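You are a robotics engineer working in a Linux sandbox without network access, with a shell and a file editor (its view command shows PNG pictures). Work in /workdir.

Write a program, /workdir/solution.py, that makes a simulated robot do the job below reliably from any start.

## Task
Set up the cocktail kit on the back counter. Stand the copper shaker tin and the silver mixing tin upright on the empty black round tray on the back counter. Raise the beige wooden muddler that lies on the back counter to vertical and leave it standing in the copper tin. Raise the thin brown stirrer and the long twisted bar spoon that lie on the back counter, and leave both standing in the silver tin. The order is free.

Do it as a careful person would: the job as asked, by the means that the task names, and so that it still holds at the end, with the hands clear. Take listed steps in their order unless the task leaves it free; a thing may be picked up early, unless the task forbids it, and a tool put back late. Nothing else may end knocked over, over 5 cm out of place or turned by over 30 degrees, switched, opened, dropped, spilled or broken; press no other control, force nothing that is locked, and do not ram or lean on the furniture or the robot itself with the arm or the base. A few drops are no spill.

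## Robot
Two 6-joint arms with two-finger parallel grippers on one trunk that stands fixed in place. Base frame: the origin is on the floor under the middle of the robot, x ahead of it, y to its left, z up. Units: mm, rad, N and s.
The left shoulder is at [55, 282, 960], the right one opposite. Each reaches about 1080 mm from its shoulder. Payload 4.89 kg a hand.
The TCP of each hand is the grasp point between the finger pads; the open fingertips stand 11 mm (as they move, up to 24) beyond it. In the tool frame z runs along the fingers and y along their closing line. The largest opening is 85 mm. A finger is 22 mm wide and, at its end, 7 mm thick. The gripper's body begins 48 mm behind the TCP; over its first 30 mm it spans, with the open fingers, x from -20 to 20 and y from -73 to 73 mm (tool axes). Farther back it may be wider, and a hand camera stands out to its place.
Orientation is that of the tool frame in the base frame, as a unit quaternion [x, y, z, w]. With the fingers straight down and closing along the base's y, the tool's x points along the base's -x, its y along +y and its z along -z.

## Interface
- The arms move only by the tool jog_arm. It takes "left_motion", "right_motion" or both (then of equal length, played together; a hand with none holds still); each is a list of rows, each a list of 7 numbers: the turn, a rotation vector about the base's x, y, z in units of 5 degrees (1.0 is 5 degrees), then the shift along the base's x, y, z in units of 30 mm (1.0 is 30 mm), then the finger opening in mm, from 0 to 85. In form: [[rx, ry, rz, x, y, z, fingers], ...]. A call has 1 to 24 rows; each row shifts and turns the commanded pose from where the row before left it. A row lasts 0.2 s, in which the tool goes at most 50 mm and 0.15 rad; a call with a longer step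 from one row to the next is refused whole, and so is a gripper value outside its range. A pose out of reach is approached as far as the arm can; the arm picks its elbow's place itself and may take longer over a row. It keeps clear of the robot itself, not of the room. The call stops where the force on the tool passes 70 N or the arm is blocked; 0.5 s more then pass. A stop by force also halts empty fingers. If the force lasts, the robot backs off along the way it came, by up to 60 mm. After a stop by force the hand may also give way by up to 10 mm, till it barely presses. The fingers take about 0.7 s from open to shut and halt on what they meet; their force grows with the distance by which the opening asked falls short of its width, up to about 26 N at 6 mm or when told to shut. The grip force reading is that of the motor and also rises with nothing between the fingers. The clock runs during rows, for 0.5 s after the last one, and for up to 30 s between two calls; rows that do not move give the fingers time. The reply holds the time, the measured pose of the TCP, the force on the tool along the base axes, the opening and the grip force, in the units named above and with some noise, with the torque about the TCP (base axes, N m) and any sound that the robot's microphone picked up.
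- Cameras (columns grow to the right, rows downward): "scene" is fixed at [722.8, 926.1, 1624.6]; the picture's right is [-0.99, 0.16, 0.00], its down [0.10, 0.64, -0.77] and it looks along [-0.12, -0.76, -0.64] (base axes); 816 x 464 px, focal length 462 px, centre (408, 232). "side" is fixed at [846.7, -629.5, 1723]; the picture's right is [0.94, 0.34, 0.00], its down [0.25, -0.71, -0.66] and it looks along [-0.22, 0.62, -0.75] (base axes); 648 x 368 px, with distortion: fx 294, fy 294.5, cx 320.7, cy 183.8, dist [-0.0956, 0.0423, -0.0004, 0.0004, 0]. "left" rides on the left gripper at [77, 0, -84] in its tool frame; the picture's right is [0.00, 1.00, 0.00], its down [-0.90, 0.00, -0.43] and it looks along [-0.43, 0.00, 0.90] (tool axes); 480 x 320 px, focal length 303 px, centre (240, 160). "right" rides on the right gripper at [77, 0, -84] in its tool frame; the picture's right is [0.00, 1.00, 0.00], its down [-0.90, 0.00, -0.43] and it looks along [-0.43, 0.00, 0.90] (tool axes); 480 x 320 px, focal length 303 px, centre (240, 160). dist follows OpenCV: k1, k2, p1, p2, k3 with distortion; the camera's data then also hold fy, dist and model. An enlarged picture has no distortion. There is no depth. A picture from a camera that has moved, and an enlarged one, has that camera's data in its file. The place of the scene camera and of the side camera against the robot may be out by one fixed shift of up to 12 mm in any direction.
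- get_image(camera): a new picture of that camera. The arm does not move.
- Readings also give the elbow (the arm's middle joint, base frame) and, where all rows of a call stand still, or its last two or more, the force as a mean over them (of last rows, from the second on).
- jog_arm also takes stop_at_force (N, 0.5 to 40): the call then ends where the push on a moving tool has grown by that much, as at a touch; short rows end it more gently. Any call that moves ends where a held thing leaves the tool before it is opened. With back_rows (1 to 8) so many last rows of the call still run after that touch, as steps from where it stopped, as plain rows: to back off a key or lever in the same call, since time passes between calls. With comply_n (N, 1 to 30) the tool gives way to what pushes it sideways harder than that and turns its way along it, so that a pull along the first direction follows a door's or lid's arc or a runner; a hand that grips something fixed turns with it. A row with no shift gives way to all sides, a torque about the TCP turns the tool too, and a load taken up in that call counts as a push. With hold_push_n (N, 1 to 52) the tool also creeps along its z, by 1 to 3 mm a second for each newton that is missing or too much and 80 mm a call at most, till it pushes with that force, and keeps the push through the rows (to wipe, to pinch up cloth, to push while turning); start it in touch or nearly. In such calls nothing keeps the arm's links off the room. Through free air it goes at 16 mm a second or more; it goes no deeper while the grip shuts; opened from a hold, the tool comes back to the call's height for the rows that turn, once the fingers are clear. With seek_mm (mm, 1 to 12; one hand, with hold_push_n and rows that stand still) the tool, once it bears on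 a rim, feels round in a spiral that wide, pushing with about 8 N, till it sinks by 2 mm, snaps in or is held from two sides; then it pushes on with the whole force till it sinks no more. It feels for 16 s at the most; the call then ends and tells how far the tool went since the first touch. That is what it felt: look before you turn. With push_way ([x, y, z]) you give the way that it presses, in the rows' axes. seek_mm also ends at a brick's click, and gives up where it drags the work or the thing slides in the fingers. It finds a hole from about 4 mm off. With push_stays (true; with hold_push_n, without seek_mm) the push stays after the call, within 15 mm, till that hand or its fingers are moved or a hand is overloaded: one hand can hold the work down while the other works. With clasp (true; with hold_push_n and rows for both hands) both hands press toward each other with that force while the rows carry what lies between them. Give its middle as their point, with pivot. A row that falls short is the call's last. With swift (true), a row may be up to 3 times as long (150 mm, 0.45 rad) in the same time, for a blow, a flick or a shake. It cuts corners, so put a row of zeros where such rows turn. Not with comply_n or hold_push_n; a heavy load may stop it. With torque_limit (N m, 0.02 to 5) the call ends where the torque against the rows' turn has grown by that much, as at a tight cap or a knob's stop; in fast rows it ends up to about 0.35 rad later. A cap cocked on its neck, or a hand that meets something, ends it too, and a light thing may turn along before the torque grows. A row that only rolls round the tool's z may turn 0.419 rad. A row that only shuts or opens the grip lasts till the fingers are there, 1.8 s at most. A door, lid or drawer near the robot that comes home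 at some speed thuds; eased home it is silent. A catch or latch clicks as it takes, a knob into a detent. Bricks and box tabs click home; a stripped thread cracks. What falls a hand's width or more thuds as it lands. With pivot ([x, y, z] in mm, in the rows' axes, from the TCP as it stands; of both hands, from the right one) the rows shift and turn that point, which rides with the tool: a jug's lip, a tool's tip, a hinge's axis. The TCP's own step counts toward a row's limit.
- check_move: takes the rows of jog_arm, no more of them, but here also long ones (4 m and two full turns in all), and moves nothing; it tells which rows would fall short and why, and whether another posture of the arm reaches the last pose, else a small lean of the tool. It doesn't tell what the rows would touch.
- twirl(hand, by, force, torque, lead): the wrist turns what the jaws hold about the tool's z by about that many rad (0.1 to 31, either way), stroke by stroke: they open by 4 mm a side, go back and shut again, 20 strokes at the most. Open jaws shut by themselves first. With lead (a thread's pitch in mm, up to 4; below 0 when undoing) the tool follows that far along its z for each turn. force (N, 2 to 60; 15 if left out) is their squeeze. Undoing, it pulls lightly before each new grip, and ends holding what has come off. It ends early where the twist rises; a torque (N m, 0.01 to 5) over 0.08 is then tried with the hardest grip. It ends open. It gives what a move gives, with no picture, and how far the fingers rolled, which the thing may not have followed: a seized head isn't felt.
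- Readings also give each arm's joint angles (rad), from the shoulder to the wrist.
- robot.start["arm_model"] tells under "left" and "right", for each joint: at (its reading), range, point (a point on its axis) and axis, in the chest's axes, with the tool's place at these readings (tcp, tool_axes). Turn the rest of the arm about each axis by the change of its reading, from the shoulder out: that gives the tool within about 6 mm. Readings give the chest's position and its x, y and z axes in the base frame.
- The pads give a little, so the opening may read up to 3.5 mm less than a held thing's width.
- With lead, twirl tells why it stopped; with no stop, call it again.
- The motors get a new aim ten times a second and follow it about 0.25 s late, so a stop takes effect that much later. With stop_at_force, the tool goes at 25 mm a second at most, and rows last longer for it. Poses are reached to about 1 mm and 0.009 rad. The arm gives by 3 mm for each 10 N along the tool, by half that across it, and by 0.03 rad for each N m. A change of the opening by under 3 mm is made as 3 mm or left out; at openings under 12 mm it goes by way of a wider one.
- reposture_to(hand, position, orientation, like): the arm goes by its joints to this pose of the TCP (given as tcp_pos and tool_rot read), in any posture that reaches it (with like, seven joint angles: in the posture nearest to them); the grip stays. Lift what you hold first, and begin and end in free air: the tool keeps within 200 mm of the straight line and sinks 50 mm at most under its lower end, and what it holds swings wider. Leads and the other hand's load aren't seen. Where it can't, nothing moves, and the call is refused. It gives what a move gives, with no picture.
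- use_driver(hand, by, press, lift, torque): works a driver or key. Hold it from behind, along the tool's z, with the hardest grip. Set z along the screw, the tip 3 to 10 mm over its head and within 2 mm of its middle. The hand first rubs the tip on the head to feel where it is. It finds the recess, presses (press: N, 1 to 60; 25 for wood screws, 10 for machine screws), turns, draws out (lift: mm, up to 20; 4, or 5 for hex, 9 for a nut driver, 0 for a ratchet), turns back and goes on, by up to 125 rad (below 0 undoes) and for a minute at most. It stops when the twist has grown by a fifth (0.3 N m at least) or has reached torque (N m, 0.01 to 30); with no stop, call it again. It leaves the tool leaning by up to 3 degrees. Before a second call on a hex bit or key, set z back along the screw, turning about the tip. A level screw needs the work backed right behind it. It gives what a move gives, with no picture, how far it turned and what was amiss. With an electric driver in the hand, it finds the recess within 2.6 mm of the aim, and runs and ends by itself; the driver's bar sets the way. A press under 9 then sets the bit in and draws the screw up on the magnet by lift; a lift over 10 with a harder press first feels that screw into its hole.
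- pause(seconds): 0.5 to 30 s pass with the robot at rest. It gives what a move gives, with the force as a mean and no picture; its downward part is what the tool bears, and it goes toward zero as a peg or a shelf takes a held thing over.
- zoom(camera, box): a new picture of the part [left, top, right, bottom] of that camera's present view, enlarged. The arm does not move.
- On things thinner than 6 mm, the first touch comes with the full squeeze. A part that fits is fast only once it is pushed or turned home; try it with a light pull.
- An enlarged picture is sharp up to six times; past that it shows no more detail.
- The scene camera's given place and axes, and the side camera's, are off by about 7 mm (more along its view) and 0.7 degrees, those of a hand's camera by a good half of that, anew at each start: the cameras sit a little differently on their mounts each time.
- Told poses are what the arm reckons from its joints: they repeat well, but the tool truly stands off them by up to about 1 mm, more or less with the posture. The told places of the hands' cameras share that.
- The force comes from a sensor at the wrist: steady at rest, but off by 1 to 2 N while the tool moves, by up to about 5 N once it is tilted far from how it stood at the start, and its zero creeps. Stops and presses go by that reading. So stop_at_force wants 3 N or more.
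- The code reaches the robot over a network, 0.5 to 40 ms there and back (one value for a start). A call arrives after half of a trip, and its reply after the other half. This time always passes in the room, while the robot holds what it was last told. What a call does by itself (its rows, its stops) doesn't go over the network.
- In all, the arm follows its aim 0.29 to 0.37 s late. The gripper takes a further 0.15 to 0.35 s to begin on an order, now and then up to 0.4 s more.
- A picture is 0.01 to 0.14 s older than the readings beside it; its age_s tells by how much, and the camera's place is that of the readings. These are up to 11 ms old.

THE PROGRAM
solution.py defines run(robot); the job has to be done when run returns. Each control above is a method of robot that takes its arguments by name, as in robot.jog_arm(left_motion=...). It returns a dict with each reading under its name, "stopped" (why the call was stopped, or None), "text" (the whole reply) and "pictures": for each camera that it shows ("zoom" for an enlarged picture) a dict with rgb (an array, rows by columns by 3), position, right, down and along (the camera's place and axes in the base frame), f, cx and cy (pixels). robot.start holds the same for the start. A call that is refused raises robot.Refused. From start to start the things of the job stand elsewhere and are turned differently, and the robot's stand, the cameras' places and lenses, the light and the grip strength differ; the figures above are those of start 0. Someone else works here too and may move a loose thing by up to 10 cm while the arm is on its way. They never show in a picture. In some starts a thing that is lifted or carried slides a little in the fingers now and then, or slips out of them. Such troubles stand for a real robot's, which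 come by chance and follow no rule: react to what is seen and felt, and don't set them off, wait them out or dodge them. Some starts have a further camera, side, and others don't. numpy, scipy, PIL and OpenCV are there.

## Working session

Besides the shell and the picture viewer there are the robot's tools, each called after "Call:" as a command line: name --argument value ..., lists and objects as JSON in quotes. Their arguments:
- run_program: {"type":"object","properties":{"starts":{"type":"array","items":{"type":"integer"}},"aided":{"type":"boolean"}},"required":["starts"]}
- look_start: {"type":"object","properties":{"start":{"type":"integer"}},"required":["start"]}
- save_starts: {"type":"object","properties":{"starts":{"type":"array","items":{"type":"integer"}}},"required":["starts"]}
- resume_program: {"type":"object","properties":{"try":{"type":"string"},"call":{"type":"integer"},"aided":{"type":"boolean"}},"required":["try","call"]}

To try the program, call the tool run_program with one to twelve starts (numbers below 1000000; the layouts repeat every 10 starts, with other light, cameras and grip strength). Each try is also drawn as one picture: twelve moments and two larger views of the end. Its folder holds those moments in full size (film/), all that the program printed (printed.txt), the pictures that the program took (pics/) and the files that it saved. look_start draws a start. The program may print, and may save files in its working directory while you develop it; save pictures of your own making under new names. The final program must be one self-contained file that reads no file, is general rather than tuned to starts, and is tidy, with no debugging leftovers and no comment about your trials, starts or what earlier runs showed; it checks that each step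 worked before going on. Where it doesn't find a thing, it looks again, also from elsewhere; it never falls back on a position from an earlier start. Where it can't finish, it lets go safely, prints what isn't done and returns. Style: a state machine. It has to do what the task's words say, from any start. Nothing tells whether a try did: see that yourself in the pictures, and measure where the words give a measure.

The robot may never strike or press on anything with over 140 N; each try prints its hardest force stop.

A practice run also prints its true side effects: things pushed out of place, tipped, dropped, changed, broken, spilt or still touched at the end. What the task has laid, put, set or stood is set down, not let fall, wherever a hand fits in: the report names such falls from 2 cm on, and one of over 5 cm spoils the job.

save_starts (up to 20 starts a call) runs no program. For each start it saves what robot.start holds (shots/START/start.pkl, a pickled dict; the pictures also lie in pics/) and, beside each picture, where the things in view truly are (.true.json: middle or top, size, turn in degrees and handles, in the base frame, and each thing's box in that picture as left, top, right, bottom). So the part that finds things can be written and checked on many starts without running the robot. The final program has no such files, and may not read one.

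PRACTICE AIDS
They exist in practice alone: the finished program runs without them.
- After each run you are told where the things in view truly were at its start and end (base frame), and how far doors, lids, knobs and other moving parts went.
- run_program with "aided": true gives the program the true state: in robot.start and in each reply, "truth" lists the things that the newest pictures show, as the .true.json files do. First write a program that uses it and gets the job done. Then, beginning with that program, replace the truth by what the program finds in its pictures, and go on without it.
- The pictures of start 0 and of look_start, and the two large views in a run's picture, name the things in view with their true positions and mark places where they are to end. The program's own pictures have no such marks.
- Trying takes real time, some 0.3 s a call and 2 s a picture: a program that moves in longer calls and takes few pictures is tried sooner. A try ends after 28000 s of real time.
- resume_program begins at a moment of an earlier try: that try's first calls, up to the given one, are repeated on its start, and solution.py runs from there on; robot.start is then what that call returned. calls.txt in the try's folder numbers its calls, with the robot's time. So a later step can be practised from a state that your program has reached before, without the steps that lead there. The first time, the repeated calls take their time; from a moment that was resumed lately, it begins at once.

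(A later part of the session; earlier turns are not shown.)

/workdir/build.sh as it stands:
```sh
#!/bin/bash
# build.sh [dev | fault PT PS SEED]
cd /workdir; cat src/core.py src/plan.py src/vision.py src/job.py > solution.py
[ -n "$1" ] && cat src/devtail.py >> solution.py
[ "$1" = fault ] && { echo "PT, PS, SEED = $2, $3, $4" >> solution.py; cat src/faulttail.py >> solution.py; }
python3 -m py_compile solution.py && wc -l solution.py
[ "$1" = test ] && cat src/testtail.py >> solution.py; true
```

```bash
cd /workdir && cat src/job.py
```

```text
# ---------------------------------------------------------------- errands

def carrying(held, axis, tool_way):
    """The tool's rotation that lays the held body along axis, with the fingers pointing most nearly along tool_way."""
    return frame(axis, tool_way) @ frame(held.axis, (-0.01, 0, 1)).T


def tray_spot(room, name):
    """Where a tin belongs on the tray: on a far tray, nearer to the left arm, which brings the sticks."""
    to_shoulder = LEFT_SHOULDER - room.tray
    nearer = np.clip(np.linalg.norm(to_shoulder) - 860, 0, 55) * unit(to_shoulder)
    return np.r_[room.tray + TINS[name].spot + nearer, COUNTER_Z + TRAY_FLOOR]


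class Errand:
    """Taking one thing somewhere with one arm, while the other arm keeps to its post."""

    opening: float      # of the fingers before they grip and after they let go
    last_look: float    # how far from the grip the thing is looked at for the last time

    def __init__(self, arm, name):
        self.arm, self.name, self.room = arm, name, arm.room
        self.body = self.room.bodies[name]
        self.post = self.choose_post()
        self.grip, self.way_out = self.choose_grip()
        self.gripped = None    # where the thing was in the tool frame as the fingers shut
        self.goal = None

    def choose_post(self):
        return self.arm.other.home

    def free(self, pose, way, held=None, skip=()):
        """The least free room on the straight way from pose."""
        return self.arm.clearance(glide(pose.shifted(way), pose), self.opening, held, (self.name, *skip),
                                  self.post).min()

    def look_again(self):
        self.body = self.room.bodies[self.name] = find_again(self.arm.look(), self.body, self.room)

    def approach(self):
        """Brings the hand close to the grip, and makes sure by two looks that the thing is there."""
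        arm = self.arm
        arm.other.opening = OPEN
        arm.other.travel(self.post)
        for _ in range(3):
            hover = self.grip.shifted(90 * self.way_out)
            arm.opening = OPEN if arm.clearance(stay(hover), OPEN)[0] > 10 else self.opening
            arm.travel(hover)
            self.look_again()
            self.grip, self.way_out = self.choose_grip()
            if np.linalg.norm(self.grip.p + 90 * self.way_out - hover.p) < 15:
                break
        arm.opening = self.opening
        arm.travel(self.grip.shifted(self.last_look * self.way_out), 25, room_wanted=8)
        if self.has_moved(find_again(arm.look(), self.body, self.room)):
            raise Failed(f"the {self.name} has been moved")

    def take(self, least, most, held):
        if not least < self.arm.gap < most:
            raise Failed(f"the fingers did not get hold of the {self.name}")
        self.arm.held, self.arm.least_gap, self.gripped = held, least, held
        del self.room.bodies[self.name]

    def let_go(self):
        arm = self.arm
        self.body = self.room.bodies[self.name] = arm.held.moved(arm.pose.to_base)
        arm.held = None
        arm.fingers(self.opening)

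    def withdraw(self, distance=90.0):
        """Backs the hand off the thing, as far as there is room."""
        arm = self.arm
        path = glide(arm.pose, arm.pose.shifted(distance * self.way_out))
        free = arm.clearance(path, arm.opening, skip=(self.name, "counter", "tray"))
        last = np.argmax(np.r_[free < min(free[0], 5) - 2, True]) - 1
        arm.slide(path[0][last] - arm.pose.p)

    def abandon(self):
        """Lowers whatever is still held until it rests on something, and gets the hand clear."""
        arm = self.arm
        holding, arm.held = arm.holding, None
        if holding:
            arm.feel(-400 * UP, slowly=0)
        if EMPTY_GAP < arm.gap < self.opening - 4:
            arm.fingers(self.opening)
        self.withdraw()


class PlaceTin(Errand):
    """Stands a tin on the tray. It is pinched by its wall at the rim, whether it stands or lies."""

    opening, last_look = 36.0, 52.0
    leeway = 32.0    # how high the tin is carried over the counter, and over the tray's rim

    def choose_grip(self):
        tin, shape = self.body, TINS[self.name]
        natural = level(0.3 if self.arm.side == "right" else -0.3)

        def options():
            for out in CIRCLE[:-1:2] @ frame(tin.axis, natural + 0.01 * UP).T:
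                wall = unit(-tin.axis - shape.taper * out)
                for ahead in (np.cross(tin.axis, out), np.cross(out, tin.axis)):
                    for pitch in np.radians([75, 65, 55, 45]):
                        R = frame(wall * math.sin(pitch) + ahead * math.cos(pitch), wall)
                        grip = Pose(tin.head + out * (shape.mouth - 1.5) + wall * 16 - R[:, 2] * 6, R)
                        yield (12 * (1 - ahead @ (natural if tin.standing else -UP)) + 10 * abs(pitch - 1.2)
                               + 0.5 * out[1], (grip, -wall))

        def clearance(option):
            grip, way_out = option
            held = tin.moved(grip.to_local)
            goal = self.standing_at(tray_spot(self.room, self.name), natural, held)
            return min(self.free(grip, 90 * way_out, skip=("counter",)), self.free(goal, 60 * UP),
                       4 * self.free(grip, 0 * UP))

        return choose(options(), clearance, 8, 35, f"to grip the {self.name}")

    @staticmethod
    def standing_at(spot, ahead, held):
        R = carrying(held, UP, ahead)
        return Pose(spot - R @ held.foot, R)

    def choose_goal(self, spots):
        """The hand's pose that stands the held tin on one of the spots, the earlier the better."""
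        held, ahead = self.arm.held, azimuth(self.arm.pose.R[:, 2]) if self.body.standing else 0.0
        options = [(0.5 * rank + 10 * abs(swing), self.standing_at(spot, level(ahead + swing), held))
                   for rank, spot in enumerate(spots) for swing in np.arange(-5, 6) * 0.25]
        self.goal = choose(options, lambda goal: self.free(goal, 70 * UP, held, ("counter", "tray")), 4, 25,
                           f"to stand the {self.name}")

    def has_moved(self, tin):
        return np.linalg.norm(tin.head - self.body.head) > 7

    def grasp(self):
        arm = self.arm
        if arm.feel(self.grip.p - arm.pose.p, slowly=0):
            raise Failed(f"the fingers met something before they were around the wall of the {self.name}")
        arm.fingers(0)
        self.take(2.5, 16, self.body.moved(arm.pose.to_local))

    def look_at_held(self):
        """Measures where the tin hangs now; gives the view and how far the tin has slid since it was gripped."""
        arm, view, gripped = self.arm, self.arm.look(), self.gripped
        sighting = find_held_tin(view, gripped.moved(arm.pose.to_base), arm.pose)
        if sighting.score > TIN_SEEN:
            arm.held = sighting.body.moved(arm.pose.to_local)
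        return view, float((gripped.head - arm.held.head) @ gripped.axis)

    def check_hold(self):
        if self.look_at_held()[1] > 10:
            raise Failed(f"the {self.name} has slid in the fingers")

    def over_goal(self):
        return self.goal.shifted((TRAY_RIM - TRAY_FLOOR + self.leeway) * UP)

    def choose_gate(self):
        """The hand's pose that holds the tin just outside the tray, high enough to pass over its rim."""
        held, start, end = self.arm.held, self.arm.pose, self.over_goal()
        feet = np.r_[self.room.tray, end.to_base(held.foot)[2]] + (TRAY_RADIUS + 50) * CIRCLE
        gates = [Pose(foot - end.R @ held.foot, end.R) for foot in feet if foot[0] > self.room.front + 50]
        options = [(0.3 * (np.linalg.norm(gate.p - start.p) + np.linalg.norm(end.p - gate.p)), gate) for gate in gates]
        return choose(options, lambda gate: self.free(gate, 0 * UP, held), 8, 25,
                      f"to bring the {self.name} to the tray")

    def carry(self):
        arm = self.arm
        arm.slide(self.leeway * UP, 10)
        self.way_out = UP
        self.check_hold()
        self.choose_goal([tray_spot(self.room, self.name)])
        if np.linalg.norm(self.body.middle[:2] - self.room.tray) > TRAY_RADIUS:
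            arm.travel(self.choose_gate(), 25, room_wanted=22)
            self.check_hold()
        for _ in range(3):
            arm.travel(self.over_goal(), 25, room_wanted=22)
            view, _ = self.look_at_held()
            tray = find_tray([view.without([arm.held.moved(arm.pose.to_base), *self.room.others()])], self.room)
            moved = tray is not None and np.linalg.norm(tray - self.room.tray) > 15
            if moved:
                self.room.tray = tray
            self.choose_goal([tray_spot(self.room, self.name)])
            if not moved:
                return
        raise Failed("the tray does not stay where it is")

    def set_down(self):
        arm = self.arm
        arm.travel(self.goal.shifted((arm.pose.p[2] - self.goal.p[2]) * UP), 15, room_wanted=8)
        for _ in range(3):
            touched = arm.feel(self.goal.p - 12 * UP - arm.pose.p, slowly=24)
            if touched and arm.pose.p[2] - self.goal.p[2] < 5:
                return self.let_go()
            self.look_at_held()
            tin = arm.held.moved(arm.pose.to_base)
            height = tin.foot[2] - self.room.floor(tin.foot[None, :2])[0]
            if touched and height < 5:
                return self.let_go()
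            self.goal = arm.pose.shifted(-height * UP)
        raise Failed(f"the {self.name} finds no footing")

    def put_down(self):
        """Stands the tin straight under where it hangs or else, if that is no level place, on the nearest one."""
        arm, room = self.arm, self.room
        tin = arm.held.moved(arm.pose.to_base)
        places = np.vstack([tin.foot[:2], room.places(20, tin.middle, 250)])
        spots, from_tray = np.c_[places, room.floor(places)], np.linalg.norm(places - room.tray, axis=1)
        flat = (places[:, 0] > room.front + 35) & ((from_tray < 90) | (from_tray > TRAY_RADIUS + 35))
        if flat[0] and tin.axis[2] > 0.98:
            self.goal = arm.pose.shifted(spots[0] - tin.foot)
        else:
            self.choose_goal(sorted(spots[flat], key=lambda spot: np.linalg.norm(spot - tin.middle))[:60])
            arm.travel(self.goal.shifted(self.leeway * UP), 20, room_wanted=8)
        self.set_down()

    def check(self):
        self.withdraw()
        self.look_again()
        if not on_tray(self.room, self.name):
            raise Failed(f"the {self.name} does not stand on the tray")


class LayAside(Errand):
    """Lays a stick or a fallen tin on a free part of the counter, where it can then be gripped properly."""

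    @property
    def girth(self):
        return 2 * TINS[self.name].radius(45) if self.name in TINS else 2 * STICKS[self.name].radius

    @property
    def opening(self):
        return min(self.girth + (22 if self.girth < 10 else 26), OPEN)

    @property
    def last_look(self):
        return 90.0 if self.name in TINS else 40.0

    def holds(self):
        """The ways to grip the thing from above: drawback, distance from its foot, the camera's side, pitch."""
        length = np.linalg.norm(self.body.head - self.body.foot)
        return [(0.05 * abs(station - 0.45 * length) + 0.2 * (90 - pitch), station, way, pitch)
                for station in ([45] if self.name in TINS else np.arange(45, length - 10, 15))
                for way in (0, math.pi) for pitch in (90, 80, 65)]

    def choose_grip(self):
        def options():
            for drawback, station, way, pitch in self.holds():
                point = self.body.foot + station * self.body.axis
                point[2] += 11 * abs(math.cos(math.radians(pitch))) - (self.girth / 2 if self.name in STICKS else 18)
                for yaw in (0, 0.12, -0.12):
                    R = pointing(azimuth(self.body.axis) + way + yaw, math.radians(pitch))
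                    yield drawback + 25 * abs(yaw), Pose(point - R[:, 2] * fingertip(self.opening), R)

        def clearance(grip):
            return self.free(grip, 90 * UP, skip=("counter", "tray"))

        return choose(options(), clearance, 5, 15, f"to grip the {self.name}"), UP

    def has_moved(self, body):
        along = (body.foot - self.body.foot) @ self.body.axis
        across = np.cross(self.body.axis, UP) @ (body.foot - self.body.foot
                                                 + body.axis * ((self.grip.p - body.foot) @ body.axis))
        spare = np.linalg.norm((self.body.head - self.grip.p)[:2])
        return abs(along) > 12 + spare / 5 or abs(across) > 6 + self.girth / 25

    def grasp(self):
        arm = self.arm
        touched = arm.feel(self.grip.p - 3 * UP - arm.pose.p, slowly=10)
        if arm.pose.p[2] - self.grip.p[2] > 7:
            raise Failed(f"the fingers met something before they were around the {self.name}")
        if self.girth < 10:
            for opening in (18, 14, 10, 6):
                arm.fingers(opening)
        elif touched:
            arm.slide((fingertip(self.girth) - fingertip(self.opening)) * UP)
        self.pinch()

    def pinch(self):
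        """Shuts the fingers, which brings the thing into the middle between them."""
        self.arm.fingers(0)
        loose = self.body.moved(self.arm.pose.to_local)
        axis, reach = unit(loose.axis * [1, 0, 1]), -loose.foot @ loose.axis
        foot = (loose.foot + reach * loose.axis) * [1, 0, 1] - reach * axis
        self.take(max(self.girth - 8, EMPTY_GAP), self.girth + 8,
                  Body(self.name, foot, foot + axis * np.linalg.norm(loose.head - loose.foot)))

    def lift(self):
        """Lifts the held thing, after drawing it out from between its neighbours if need be."""
        arm, along = self.arm, unit(self.body.axis * [1, 1, 0])
        on_the_tray = np.linalg.norm(self.body.middle[:2] - self.room.tray) < TRAY_RADIUS
        skip = ("counter", "tray") if on_the_tray else ("counter",)

        def clearance(shift):
            drawn = arm.pose.shifted(shift)
            free = arm.clearance(glide(arm.pose, drawn), self.opening, arm.held, skip)
            return self.free(drawn, 45 * UP, arm.held, skip) if free.min() > min(free[0], 4) - 2 else -math.inf

        options = [(weight * abs(distance), distance * way) for distance in range(-200, 201, 20)
                   for way, weight in ((along, 0.05), (np.cross(UP, along), 0.15))]
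        shift = choose(options, clearance, -math.inf, 4, f"to lift the {self.name}")
        if shift.any():
            arm.slide(3 * UP)
            arm.slide(shift, 8)
        arm.slide(45 * UP, 10)

    def choose_goal(self, places, headings):
        """The hand's pose that lays the held thing on one of the places, the earlier the better."""
        held, options = self.arm.held, []
        slope = TINS[self.name].taper if self.name in TINS else 0.0
        for rank, place in enumerate(places):
            for heading in headings:
                R = carrying(held, level(heading) + slope * UP, -UP)
                foot = np.r_[place, COUNTER_Z + (held.radii[0] if slope else self.girth / 2)]
< truncated lines 315-403 >
...4) + 0.08 * (230 - height) + 0.03 * (distance - 280),
                    watching(self.tin.head + 50 * UP, heading, distance, height))
                   for heading in (1.57, 1.4, 1.22, 1.05) for height in (230, 200, 170, 140) for distance in (280, 320)]
        options = [(drawback, post) for drawback, post in options if np.linalg.norm(post.p - watcher.pose.p) > 45]
        return choose(options, lambda post: watcher.clearance(stay(post), OPEN, beside=beside)[0], 10, 25,
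                      "to watch the tin")

    def holds(self):
        shape = STICKS[self.name]
        return [(4 * rank, shape.length - overhang, 0, pitch) for rank, (pitch, overhang) in enumerate(shape.holds)]

    def change_post(self):
        self.post = self.choose_post()
        self.arm.other.travel(self.post)

    def find_tin_again(self):
        """Looks at the tin from the post or, if it is not seen from there, from another one; gives the view."""
        view = self.arm.other.look()
        try:
            tin = find_again(view, self.tin, self.room)
        except Failed:
            self.change_post()
            view = self.arm.other.look()
            tin = find_again(view, self.tin, self.room)
        self.room.bodies[tin.name] = tin
        return view

    def reserve(self, goal):
        """How far under goal the hand can go, shut or open, before it comes near the rim; up to 15 mm."""
        drops = np.arange(-40.0, 16.0)
        hand = np.vstack([hand_spheres(self.girth), hand_spheres(self.opening)])
        free = (self.tin.distance(goal.to_base(hand[:, :3]) - drops[:, None, None] * UP) - hand[:, 3]).min(1)
        return drops[np.argmax(np.r_[free < 3, True]) - 1] if free[0] >= 3 else drops[0]

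    def choose_entry(self):
        """The hand's pose at which the held stick reaches the floor of the tin, upright or leaning a little."""
        held, tin, thin = self.arm.held, self.tin, STICKS[self.name].thin
        inside = [body for body in self.room.others(tin.name) if body.name in STICKS and body.standing]
        options = []
        for heading, lean, aside in grid((-1.25, 0.3, 0.15), (0, 0.36 if thin else 0.22, 0.07), (-13, 14, 13)):
            R = carrying(held, UP + lean * level(heading), level(heading))
            foot = tin.foot + TIN_FLOOR * UP + turn(UP, heading) @ [-70 * lean, aside, 0]
            crowding = sum(max(20 - body.distance(np.linspace(foot, foot + 160 * UP, 17)).min(), 0) for body in inside)
            options.append((10 * abs(heading + 0.5) + 20 * abs(lean - 0.14 * thin) + 0.3 * abs(aside) + crowding,
                            Pose(foot - R @ held.foot, R)))

        def clearance(goal):
            reserve = self.reserve(goal)
            return min(self.free(goal.shifted(-reserve * UP), (self.rise + reserve) * UP, skip=(tin.name,)),
                       30 + 1.2 * min(reserve, 0))

        self.goal = choose(options, clearance, 4, 30, f"to put the {self.name} into the {tin.name}")

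    @property
    def rise(self):
        return TINS[self.tin.name].height + self.over_rim

    def choose_stops(self):
        """Two poses beside the tray with the stick upright: one low over the counter, one as high as it has to go."""
        held, top = self.arm.held, self.tin.foot[2] + self.rise
        corner = np.array([self.room.front, self.room.tray[1] + TRAY_RADIUS, 0])
        options = []
        for heading in (-0.5, -0.2, -0.8):
            R = carrying(held, UP + 0.1 * level(heading), level(heading))
            options += [(10 * abs(heading + 0.5) + 0.1 * abs(depth - 150) + 0.03 * aside + 0.1 * height,
                         [Pose(corner + [depth, aside, z] - R @ held.foot, R) for z in (COUNTER_Z + height, top)])
                        for depth, aside, height in grid((60, 211, 30), (130, 341, 70), (50, 201, 50))]
        return choose(options, lambda stops: self.free(stops[0], stops[1].p - stops[0].p, held), 12, 25,
                      f"to raise the {self.name}")

    def carry(self):
        arm = self.arm
        self.lift()
        self.choose_entry()
        for stop in self.choose_stops():
            arm.travel(stop, 30)
            self.way_back.insert(0, stop)
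        for _ in range(5):
            arm.travel(self.goal.shifted(self.rise * UP), 30)
            sighting = find_held_stick(self.find_tin_again(), self.gripped.moved(arm.pose.to_base), arm.pose)
            if not on_tray(self.room, self.tin.name):
                raise Failed(f"the {self.tin.name} is no longer on the tray")
            if sighting.score < STICK_SEEN_HELD:
                self.change_post()
                continue
            arm.held = sighting.body.moved(arm.pose.to_local)
            self.choose_entry()
            if np.linalg.norm((arm.pose.to_base(arm.held.foot) - self.goal.to_base(arm.held.foot))[:2]) < 10:
                return
        raise Failed(f"the {self.name} is not seen in line with the {self.tin.name}")

    def set_down(self):
        arm = self.arm
        arm.travel(self.goal.shifted(self.rise * UP), 20)
        end, sideways = self.goal.p - self.reserve(self.goal) * UP, self.goal.R[:, 1]
        for aside in (6, -6, None):
            touched = arm.feel((end[2] - arm.pose.p[2]) * UP, slowly=30 + self.reserve(self.goal))
            height = arm.pose.p[2] - self.goal.p[2]
            if not touched or height < 12 or aside is None:
                break
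            arm.slide(15 * UP)
            arm.slide(((self.goal.p - arm.pose.p) @ sideways + aside) * sideways)
        if height > self.gripped.head @ self.gripped.axis + 12:
            arm.slide((self.rise - height) * UP)
            raise Failed(f"the {self.name} does not go down into the {self.tin.name}")
        self.way_out = unit(-self.goal.R[:, 2] * [1, 1, 0] + max(-self.goal.R[2, 2], 0.15) * UP)
        self.let_go()

    def put_down(self):
        self.arm.held = self.gripped
        for stop in self.way_back:
            self.arm.travel(stop, 30)
        super().put_down()

    def check(self):
        self.withdraw(130)
        sighting = find_stick_in_tin(self.find_tin_again(), self.name, self.tin)
        if sighting.score < STICK_SEEN_STANDING[self.name]:
            raise Failed(f"the {self.name} is not seen in the {self.tin.name}")
        self.room.bodies[self.name] = sighting.body


class MoveUpright(StandStick):
    """Takes a stick that has come to stand by itself from the side, and stands it in its tin."""

    def choose_grip(self):
        options = []
        for drawback, station, _, pitch in self.holds():
            for heading in np.arange(-1.7, 1.0, 0.2):
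                R = pointing(heading, math.radians(pitch - 90))
                options.append((drawback + 10 * abs(heading + 0.5),
                                Pose(self.body.foot + station * UP - 10 * R[:, 2], R)))
        grip = choose(options, lambda grip: self.free(grip, -70 * grip.R[:, 2]), 5, 25, f"to grip the {self.name}")
        return grip, -grip.R[:, 2]

    def approach(self):
        self.arm.other.travel(self.post)
        self.arm.opening = self.opening
        self.arm.travel(self.grip.shifted(70 * self.way_out))

    def grasp(self):
        if self.arm.feel(self.grip.p - self.arm.pose.p, slowly=0):
            raise Failed(f"the fingers met something before they were around the {self.name}")
        self.pinch()


# ---------------------------------------------------------------- the job

def on_tray(room, name):
    tin = room.bodies.get(name)
    return (tin is not None and room.tray is not None and tin.standing
            and np.linalg.norm(tin.foot[:2] - room.tray) < TRAY_FLAT - TINS[name].foot - 5)


def in_its_tin(room, name):
    stick, tin = room.bodies.get(name), room.bodies.get(STICKS[name].tin)
    return stick is not None and tin is not None and stick.standing and np.linalg.norm(stick.foot - tin.foot) < 45


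def has_strayed(room, name):
    """Whether this is an empty tin that stands well off its spot, where it may be in the way or out of reach."""
    return (name in TINS and not any(in_its_tin(room, stick) for stick in STICKS if STICKS[stick].tin == name)
            and np.linalg.norm(room.bodies[name].foot - tray_spot(room, name)) > 35)


class State(Enum):
    ORIENT = auto()
    SURVEY = auto()
    CHOOSE = auto()
    APPROACH = auto()
    GRASP = auto()
    CARRY = auto()
    SET_DOWN = auto()
    CHECK = auto()
    RECOVER = auto()
    FINISH = auto()


class Job:
    """The state machine. Each state is a method that gives the next state; one that fails leads to RECOVER."""

    TRIES = 12

    def __init__(self, robot):
        self.link, self.room = Link(robot), Room()
        self.left, self.right = Arm("left", self.link, self.room), Arm("right", self.link, self.room)
        self.left.other, self.right.other = self.right, self.left
        self.errand = None
        self.tries = Counter()
        self.in_vain = Counter()      # tries since anything was last gripped, by thing and by way
        self.set_down_well = set()    # things whose last grip ended with setting them down where they belong
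        self.surveyed = False         # nothing has been touched since the last survey

    def run(self):
        state = State.ORIENT
        while state is not None:
            try:
                state = getattr(self, state.name.lower())()
            except Failed as failure:
                print(f"{state.name}: {failure}")
                state = State.RECOVER if self.errand else State.FINISH

    def lookouts(self):
        """Views over the counter, one after the other: four that cover it, then more from other sides."""
        front = self.room.front
        poses = [(self.left, self.left.home), (self.right, self.right.home),
                 (self.left, overlooking(front - 20, 170)), (self.right, overlooking(front - 20, -20)),
                 (self.right, overlooking(front + 70, -300, 0.7)), (self.left, overlooking(front + 70, 60, -0.7)),
                 (self.left, overlooking(front + 70, 330)), (self.left, overlooking(front + 30, 640, 0.3))]
        for arm in (self.left, self.right):
            arm.opening = OPEN
            with if_possible():
                arm.travel(arm.home)
        for arm, pose in poses:
            with if_possible():
                arm.other.travel(arm.other.home)
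                arm.travel(pose)
            yield arm.look()

    def orient(self):
        views = [arm.view(self.link.robot.start["pictures"][arm.side]) for arm in (self.left, self.right)]
        more = self.lookouts()
        while (front := find_front(views)) is None:
            views = [next(more, None)]
            if views[0] is None:
                raise Failed("the counter is not found")
        self.room.front = front
        return State.SURVEY

    def survey(self):
        views = []
        for view in self.lookouts():
            views.append(view)
            if len(views) >= 4 and len(views) % 2 == 0:
                self.locate(views, thorough=len(views) == 8)
                if len(self.room.bodies) == len(TINS) + len(STICKS):
                    break
        self.surveyed = True
        return State.CHOOSE

    def locate(self, views, thorough):
        """Finds the tray and the things anew; if thorough, a stick that was lost is also sought in its tin."""
        room = self.room
        tray = find_tray([view.without(room.others(*STICKS)) for view in views], room)
        room.tray, room.bodies = room.tray if tray is None else tray, {}
        if room.tray is None:
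            return
        for name in TINS:
            if (tin := find_tin(views, name, room)) is not None:
                room.bodies[name] = tin
        for name in ("muddler", "bar spoon", "stirrer"):
            tin = STICKS[name].tin
            inside = on_tray(room, tin) and (name in self.set_down_well or thorough and self.tries[name])
            if (stick := find_stick(views, name, room, room.bodies[tin] if inside else None)) is not None:
                room.bodies[name] = stick

    def is_done(self, name):
        if name in TINS:
            return on_tray(self.room, name) and name in self.set_down_well
        return in_its_tin(self.room, name) and on_tray(self.room, STICKS[name].tin)

    def ways(self, name):
        """The kinds of errand, each with its arm, that would get on with this thing; the most direct first."""
        body = self.room.bodies.get(name)
        if body is None or self.tries[name] >= self.TRIES or self.is_done(name) and not has_strayed(self.room, name):
            return []
        if name in TINS:
            ways, helps = [(PlaceTin, self.right), (PlaceTin, self.left)], [LayAside]
        elif self.is_done(STICKS[name].tin):
            ways, helps = [(MoveUpright if body.standing else StandStick, self.left)], [LayAside, RakeOut]
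        else:
            return []
        return ways + [(kind, arm) for kind in helps for arm in (self.left, self.right) if not body.standing]

    def choose(self):
        """Picks the next errand. After two tries in vain it turns to another way, after three to another thing."""
        for name in sorted((*TINS, *STICKS), key=lambda name: self.in_vain[name] // 3):
            for kind, arm in sorted(self.ways(name), key=lambda way: self.in_vain[name, way] // 2):
                try:
                    self.errand = kind(arm, name)
                except Failed:
                    continue
                self.tries[name] += 1
                self.in_vain.update([name, (name, (kind, arm))])
                self.surveyed = False
                return State.APPROACH
        return State.FINISH if self.surveyed else State.SURVEY

    def approach(self):
        self.errand.approach()
        return State.GRASP

    def grasp(self):
        self.set_down_well.discard(self.errand.name)
        self.errand.grasp()
        self.in_vain.clear()
        return State.CARRY

    def carry(self):
        self.errand.carry()
        return State.SET_DOWN

    def set_down(self):
        self.errand.set_down()
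        self.set_down_well.add(self.errand.name)
        return State.CHECK

    def check(self):
        self.errand.check()
        name, self.errand = self.errand.name, None
        return State.SURVEY if name in TINS and all(map(self.is_done, TINS)) else State.CHOOSE

    def recover(self):
        errand, self.errand = self.errand, None
        if errand.arm.holding:
            with if_possible():
                errand.put_down()
        with if_possible():
            errand.abandon()
        return State.SURVEY

    def finish(self):
        for arm in (self.left, self.right):
            with if_possible():
                arm.travel(arm.home.shifted([-60, 0, 0]))
        undone = [name for name in (*TINS, *STICKS) if not self.is_done(name)]
        print(f"Not done: {', '.join(undone)}." if undone else "The cocktail kit is set up.")


def run(robot):
    Job(robot).run()
```

```bash
cd /workdir && ./build.sh dev && awk 'length>120' solution.py | wc -l && (timeout 560 python3 mock2.py 0 1 2 3 4 2>&1 | tail -15 > /tmp/m1.txt & timeout 560 python3 mock2.py 5 6 7 8 9 2>&1 | tail -15 > /tmp/m2.txt; wait; cat /tmp/m1.txt /tmp/m2.txt)
```

```text
1821 solution.py
7
The cocktail kit is set up.
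   start 0: clock 204 calls 91 pics 36 worst 3 real 9 cop@0 sil@0 sti@3 mud@2 bar@-0
The cocktail kit is set up.
   start 1: clock 205 calls 91 pics 36 worst 3 real 7 cop@0 sil@0 sti@3 mud@6 bar@0
The cocktail kit is set up.
   start 2: clock 203 calls 92 pics 36 worst 3 real 9 cop@0 sil@-0 sti@3 mud@2 bar@0
The cocktail kit is set up.
   start 3: clock 201 calls 92 pics 37 worst 3 real 9 cop@0 sil@-0 sti@10 mud@2 bar@0
The cocktail kit is set up.
   start 4: clock 205 calls 92 pics 36 worst 3 real 7 cop@0 sil@0 sti@3 mud@2 bar@-0
The cocktail kit is set up.
   start 5: clock 203 calls 93 pics 37 worst 3 real 11 cop@0 sil@0 sti@3 mud@8 bar@0
The cocktail kit is set up.
   start 6: clock 198 calls 91 pics 36 worst 3 real 8 cop@-0 sil@-0 sti@8 mud@4 bar@0
The cocktail kit is set up.
   start 7: clock 202 calls 92 pics 37 worst 3 real 9 cop@0 sil@0 sti@10 mud@2 bar@0
The cocktail kit is set up.
   start 8: clock 206 calls 94 pics 37 worst 3 real 10 cop@0 sil@0 sti@5 mud@4 bar@-0
The cocktail kit is set up.
   start 9: clock 200 calls 91 pics 36 worst 3 real 7 cop@-0 sil@0 sti@3 mud@2 bar@0
```

```bash
cd /workdir && sed -n 312,406p src/job.py; cat fuzz.py
```

```text
            for heading in headings:
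                R = carrying(held, level(heading) + slope * UP, -UP)
                foot = np.r_[place, COUNTER_Z + (held.radii[0] if slope else self.girth / 2)]
                foot -= (R @ (held.middle - held.foot)) * [1, 1, 0]
                options.append((0.5 * rank, Pose(foot - R @ held.foot, R)))
        self.goal = choose(options, lambda goal: self.free(goal, 50 * UP, held, ("counter",)), 10, 50,
                           f"to lay the {self.name} down")
        self.arm.travel(self.goal.shifted(45 * UP), 25, room_wanted=15)

    def free_places(self):
        """Places along the middle of the counter that the left arm reaches well, the nearest first."""
        places = grid((self.room.front + 110, self.room.front + 171, 30), (self.room.tray[1] + 280, 600, 30))
        return places[np.argsort(np.linalg.norm(places - self.arm.pose.p[:2], axis=1))]

    def carry(self):
        self.lift()
        elsewhere = [place for place in self.free_places() if np.linalg.norm(place - self.body.middle[:2]) > 70]
        self.choose_goal(elsewhere, (-2.3, -1.9, -2.7) if self.name in TINS else (1.7, -1.7))

    def set_down(self):
        if not self.arm.feel(self.goal.p - 8 * UP - self.arm.pose.p, slowly=18):
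            raise Failed(f"the counter was not felt under the {self.name}")
        self.way_out = UP
        self.let_go()

    def put_down(self):
        LayAside.choose_goal(self, self.free_places(), (1.7, -1.7, 1.3, -1.3))
        LayAside.set_down(self)

    def check(self):
        self.withdraw(self.last_look + 15)
        self.look_again()


class RakeOut(LayAside):
    """Pulls a stick that lies too near the glasses for a grip towards the front, with the tips of both fingers."""

    opening = 60.0

    @property
    def pull(self):
        across = unit(np.cross(UP, self.body.axis))
        return -75 * math.copysign(1, across[0]) * across

    def choose_grip(self):
        stick, pull = self.body, self.pull

        def options():
            for along, behind, pitch in grid((-20, 21, 20), (3, 7, 3), (0.85, 1.3, 0.2)):
                point = stick.middle + along * stick.axis - (self.girth / 2 / math.tan(pitch / 2) + behind) * unit(pull)
                R = pointing(azimuth(-pull), pitch)
                yield (0.05 * abs(along) - behind - 5 * pitch,
                       Pose(np.r_[point[:2], COUNTER_Z] - R @ [11, 0, fingertip(self.opening)], R))

        def clearance(grip):
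            return min(self.free(grip, 90 * UP, skip=("counter",)), self.free(grip, pull, skip=("counter",)),
                       self.free(grip.shifted(pull), -pull / 2, stick.moved(grip.to_local), ("counter",)),
                       stick.middle[0] + pull[0] - self.room.front - 100)

        return choose(options(), clearance, 2, 8, f"to get behind the {self.name}"), UP

    def grasp(self):
        arm = self.arm
        touched = arm.feel(self.grip.p - 4 * UP - arm.pose.p, slowly=12)
        if not touched or arm.pose.p[2] - self.grip.p[2] > 3.5:
            raise Failed(f"the fingers did not get down behind the {self.name}")

    def carry(self):
        self.arm.slide(self.pull, 6)

    def set_down(self):
        self.arm.slide(-0.1 * self.pull + 5 * UP)
        self.body = self.room.bodies[self.name] = self.body.moved(lambda point: point + 0.9 * self.pull)


class StandStick(LayAside):
    """Raises a stick by its upper end and stands it in its tin, while the other hand's camera watches."""

    over_rim = 55.0    # how high over the rim the stick's foot is brought

    @property
    def tin(self):
        return self.room.bodies[STICKS[self.name].tin]

    def __init__(self, arm, name):
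        super().__init__(arm, name)
        self.way_back = []

    def choose_post(self):
        """Where the other hand's camera is to watch the tin from; not where it is now."""
        watcher, beside = self.arm.other, self.arm.pose if self.arm.holding else self.arm.home
        options = [(17 * abs(heading - 1.4) + 0.08 * (230 - height) + 0.03 * (distance - 280),
                    watching(self.tin.head + 50 * UP, heading, distance, height))
                   for heading in (1.57, 1.4, 1.22, 1.05) for height in (230, 200, 170, 140) for distance in (280, 320)]
        options = [(drawback, post) for drawback, post in options if np.linalg.norm(post.p - watcher.pose.p) > 45]
import sys,io,contextlib
from mock2 import *
def free_spot(room,b,margin=2):
    s=b.spheres(); skip=(b.name,'counter','tray')
    return (room.distance(s[:,:3],skip)-s[:,3]).min()>margin and s[:,0].min()>room.front+10
def place_tins(room,rng,jitter):
    for n in TINS: room.bodies.pop(n)
    who=list(TINS)[rng.integers(2)]
    for n in sorted(TINS,key=lambda n:n==who):
        while True:
            p=tray_spot(room,n)+(np.r_[rng.uniform(-100,100,2),0] if jitter and n==who else 0)
            b=Body(n,p,p+TINS[n].height*UP)
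            if np.linalg.norm(p[:2]-room.tray)<TRAY_FLAT-TINS[n].foot-6 and all(np.linalg.norm(o.foot-p)>95 for o in room.others() if o.name in TINS): break
        room.bodies[n]=b
def stand(room,n):
    t=room.bodies[STICKS[n].tin]; f=t.foot+[-22*.88,22*.48,3]; ax=unit(t.head+np.array([.88,-.48,0])*(42-STICKS[n].radius)-f)
    room.bodies[n]=Body(n,f,f+ax*STICKS[n].length)
def case(kind,seed):
    rng=np.random.default_rng(seed); done=set(); note=[]
    def edit(room):
        if kind=='fallen':
            n=list(TINS)[rng.integers(2)]; S=TINS[n]
            if n=='silver tin': p=tray_spot(room,'copper tin'); room.bodies['copper tin']=Body('copper tin',p,p+169*UP); done.add('copper tin')
            while True:
                c=np.array([room.front+rng.uniform(40,290),room.tray[1]+rng.uniform(-60,560),0]); ax=unit(level(rng.uniform(0,6.28))+S.taper*UP)
                d=[np.linalg.norm((c+k*ax*S.height/2)[:2]-room.tray) for k in(-1,0,1)]
                if not(max(d)<125 or min(d)>185): continue
                f=c-ax*S.height/2; f[2]=900+S.foot+5*(max(d)<125); b=Body(n,f,f+ax*S.height)
                if free_spot(room,b,-3): break
            room.bodies[n]=b
        elif kind=='movedtin':
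            n=list(TINS)[rng.integers(2)]; o=room.bodies[n]
            while True:
                sh=level(rng.uniform(0,6.28))*rng.uniform(50,100); b=o.moved(lambda p:p+sh)
                if free_spot(room,b,1) and np.linalg.norm(b.foot[:2]-room.tray)>200 and b.foot[0]>room.front+30: break
            room.bodies[n]=b
        else:
            place_tins(room,rng,kind=='tray'); done.update(TINS); b=room.bodies['silver tin']
            if kind=='stick':
                n=list(STICKS)[rng.integers(3)]; S=STICKS[n]
                for m in STICKS:
                    if m==n: break
                    stand(room,m); done.add(m)
                while True:
                    c=np.array([room.front+rng.uniform(30,320),room.tray[1]+rng.uniform(-60,800),0]); ax=level(rng.uniform(0,6.28))
                    d=[np.linalg.norm((c+k*ax*S.length/2)[:2]-room.tray) for k in np.linspace(-1,1,7)]
                    if not(max(d)<137 or min(d)>150): continue
                    c[2]=900+S.radius+5*(max(d)<137); b=Body(n,c-ax*S.length/2,c+ax*S.length/2)
                    if min(o.distance(b.spheres()[:,:3]).min() for o in room.others(n))>S.radius+3 and b.spheres()[:,0].max()<room.front+400: break
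                room.bodies[n]=b
            if kind=='movedstick':
                n=list(STICKS)[rng.integers(3)]; o=room.bodies[n]
                for m in STICKS:
                    if m==n: break
                    stand(room,m); done.add(m)
                while True:
                    sh=level(rng.uniform(0,6.28))*rng.uniform(50,100); b=o.moved(lambda p:p+sh); s=b.spheres()
                    if min(q.distance(s[:,:3]).min() for q in room.others(n))>STICKS[n].radius+3 and s[:,0].max()<room.front+328 and s[:,0].min()>room.front: break
                room.bodies[n]=b
            if kind=='onend':
                stand(room,'stirrer'); done.add('stirrer')
                while True:
                    c=np.array([room.front+rng.uniform(40,240),room.tray[1]+rng.uniform(190,560),900]); b=Body('muddler',c,c+205*UP)
                    if min(o.distance(c[None]).min() for o in room.others('muddler'))>18: break
                room.bodies['muddler']=b
            if kind=='order':
                for m in rng.permutation(list(STICKS))[:rng.integers(1,3)]: stand(room,str(m)); done.add(str(m)); note.append(str(m))
        note.append(f'{b.name[:3]} depth {b.middle[0]-room.front:.0f} y {b.middle[1]:.0f} fromtray {(b.middle[:2]-room.tray).round()} yaw {azimuth(b.axis):.2f}')
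    m=Mock(seed%10,edit); W.job=j=Job(m); j.set_down_well|=done; out=io.StringIO()
    with contextlib.redirect_stdout(out):
        try: j.run()
        except AssertionError as e: print('ASSERT',e)
    L=out.getvalue().strip().split('\n')
    return L,note,m
if __name__=='__main__':
    kind=sys.argv[1]; a,b=map(int,sys.argv[2:4]); bad=0
    for seed in range(a,b):
        L,note,m=case(kind,seed)
        if len(L)>1 or 'set up' not in L[-1] or m.worst<0 or any(float(e.split('@')[1])>18 for e in m.events):
            bad+='set up' not in L[-1]; print(seed,*note,'|',L[0][:70] if len(L)>1 else '',len(L),L[-1],f'worst {m.worst:.0f}',*m.events[:7],flush=True)
    print(kind,'failed',bad,'of',b-a)
```

```bash
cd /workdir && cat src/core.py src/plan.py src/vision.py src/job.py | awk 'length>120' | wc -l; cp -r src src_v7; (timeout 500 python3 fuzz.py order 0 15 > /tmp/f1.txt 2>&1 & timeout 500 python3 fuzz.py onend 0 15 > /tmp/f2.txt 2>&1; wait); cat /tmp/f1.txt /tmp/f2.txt
```

```text
0
order failed 0 of 15
onend failed 0 of 15
```

```bash
cd /workdir && (timeout 560 python3 fuzz.py stick 0 30 > /tmp/f1.txt 2>&1 & timeout 560 python3 fuzz.py fallen 0 30 > /tmp/f2.txt 2>&1; wait); cut -c1-260 /tmp/f1.txt /tmp/f2.txt
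```

```text
7 mud depth 290 y 337 fromtray [125. 607.] yaw 1.41 |  1 Not done: muddler. worst 31 bar@0
8 sti depth 316 y -56 fromtray [151. 214.] yaw -1.33 |  1 Not done: stirrer. worst 3 mud@4 bar@0
22 mud depth 88 y -181 fromtray [-55.  16.] yaw -2.18 |  1 Not done: muddler. worst 31 bar@0
28 bar depth 306 y 128 fromtray [141. 398.] yaw -1.35 |  1 Not done: bar spoon. worst 99
stick failed 4 of 30
6 cop depth 122 y 92 fromtray [-43. 362.] yaw 0.77 | CARRY: there is no room to lay the copper tin down 2 The cocktail kit is set up. worst 3 cop@0 cop@-0 sil@0 sti@8 mud@4 bar@0
10 sil depth 168 y -175 fromtray [44. 24.] yaw -1.96 | CARRY: there is no room to lay the silver tin down 2 The cocktail kit is set up. worst 2 sil@0 sil@-0 sti@3 mud@2 bar@-0
28 sil depth 278 y 0 fromtray [113. 270.] yaw -1.35 |  1 Not done: silver tin, stirrer, bar spoon. worst 3 mud@4
fallen failed 1 of 30
```

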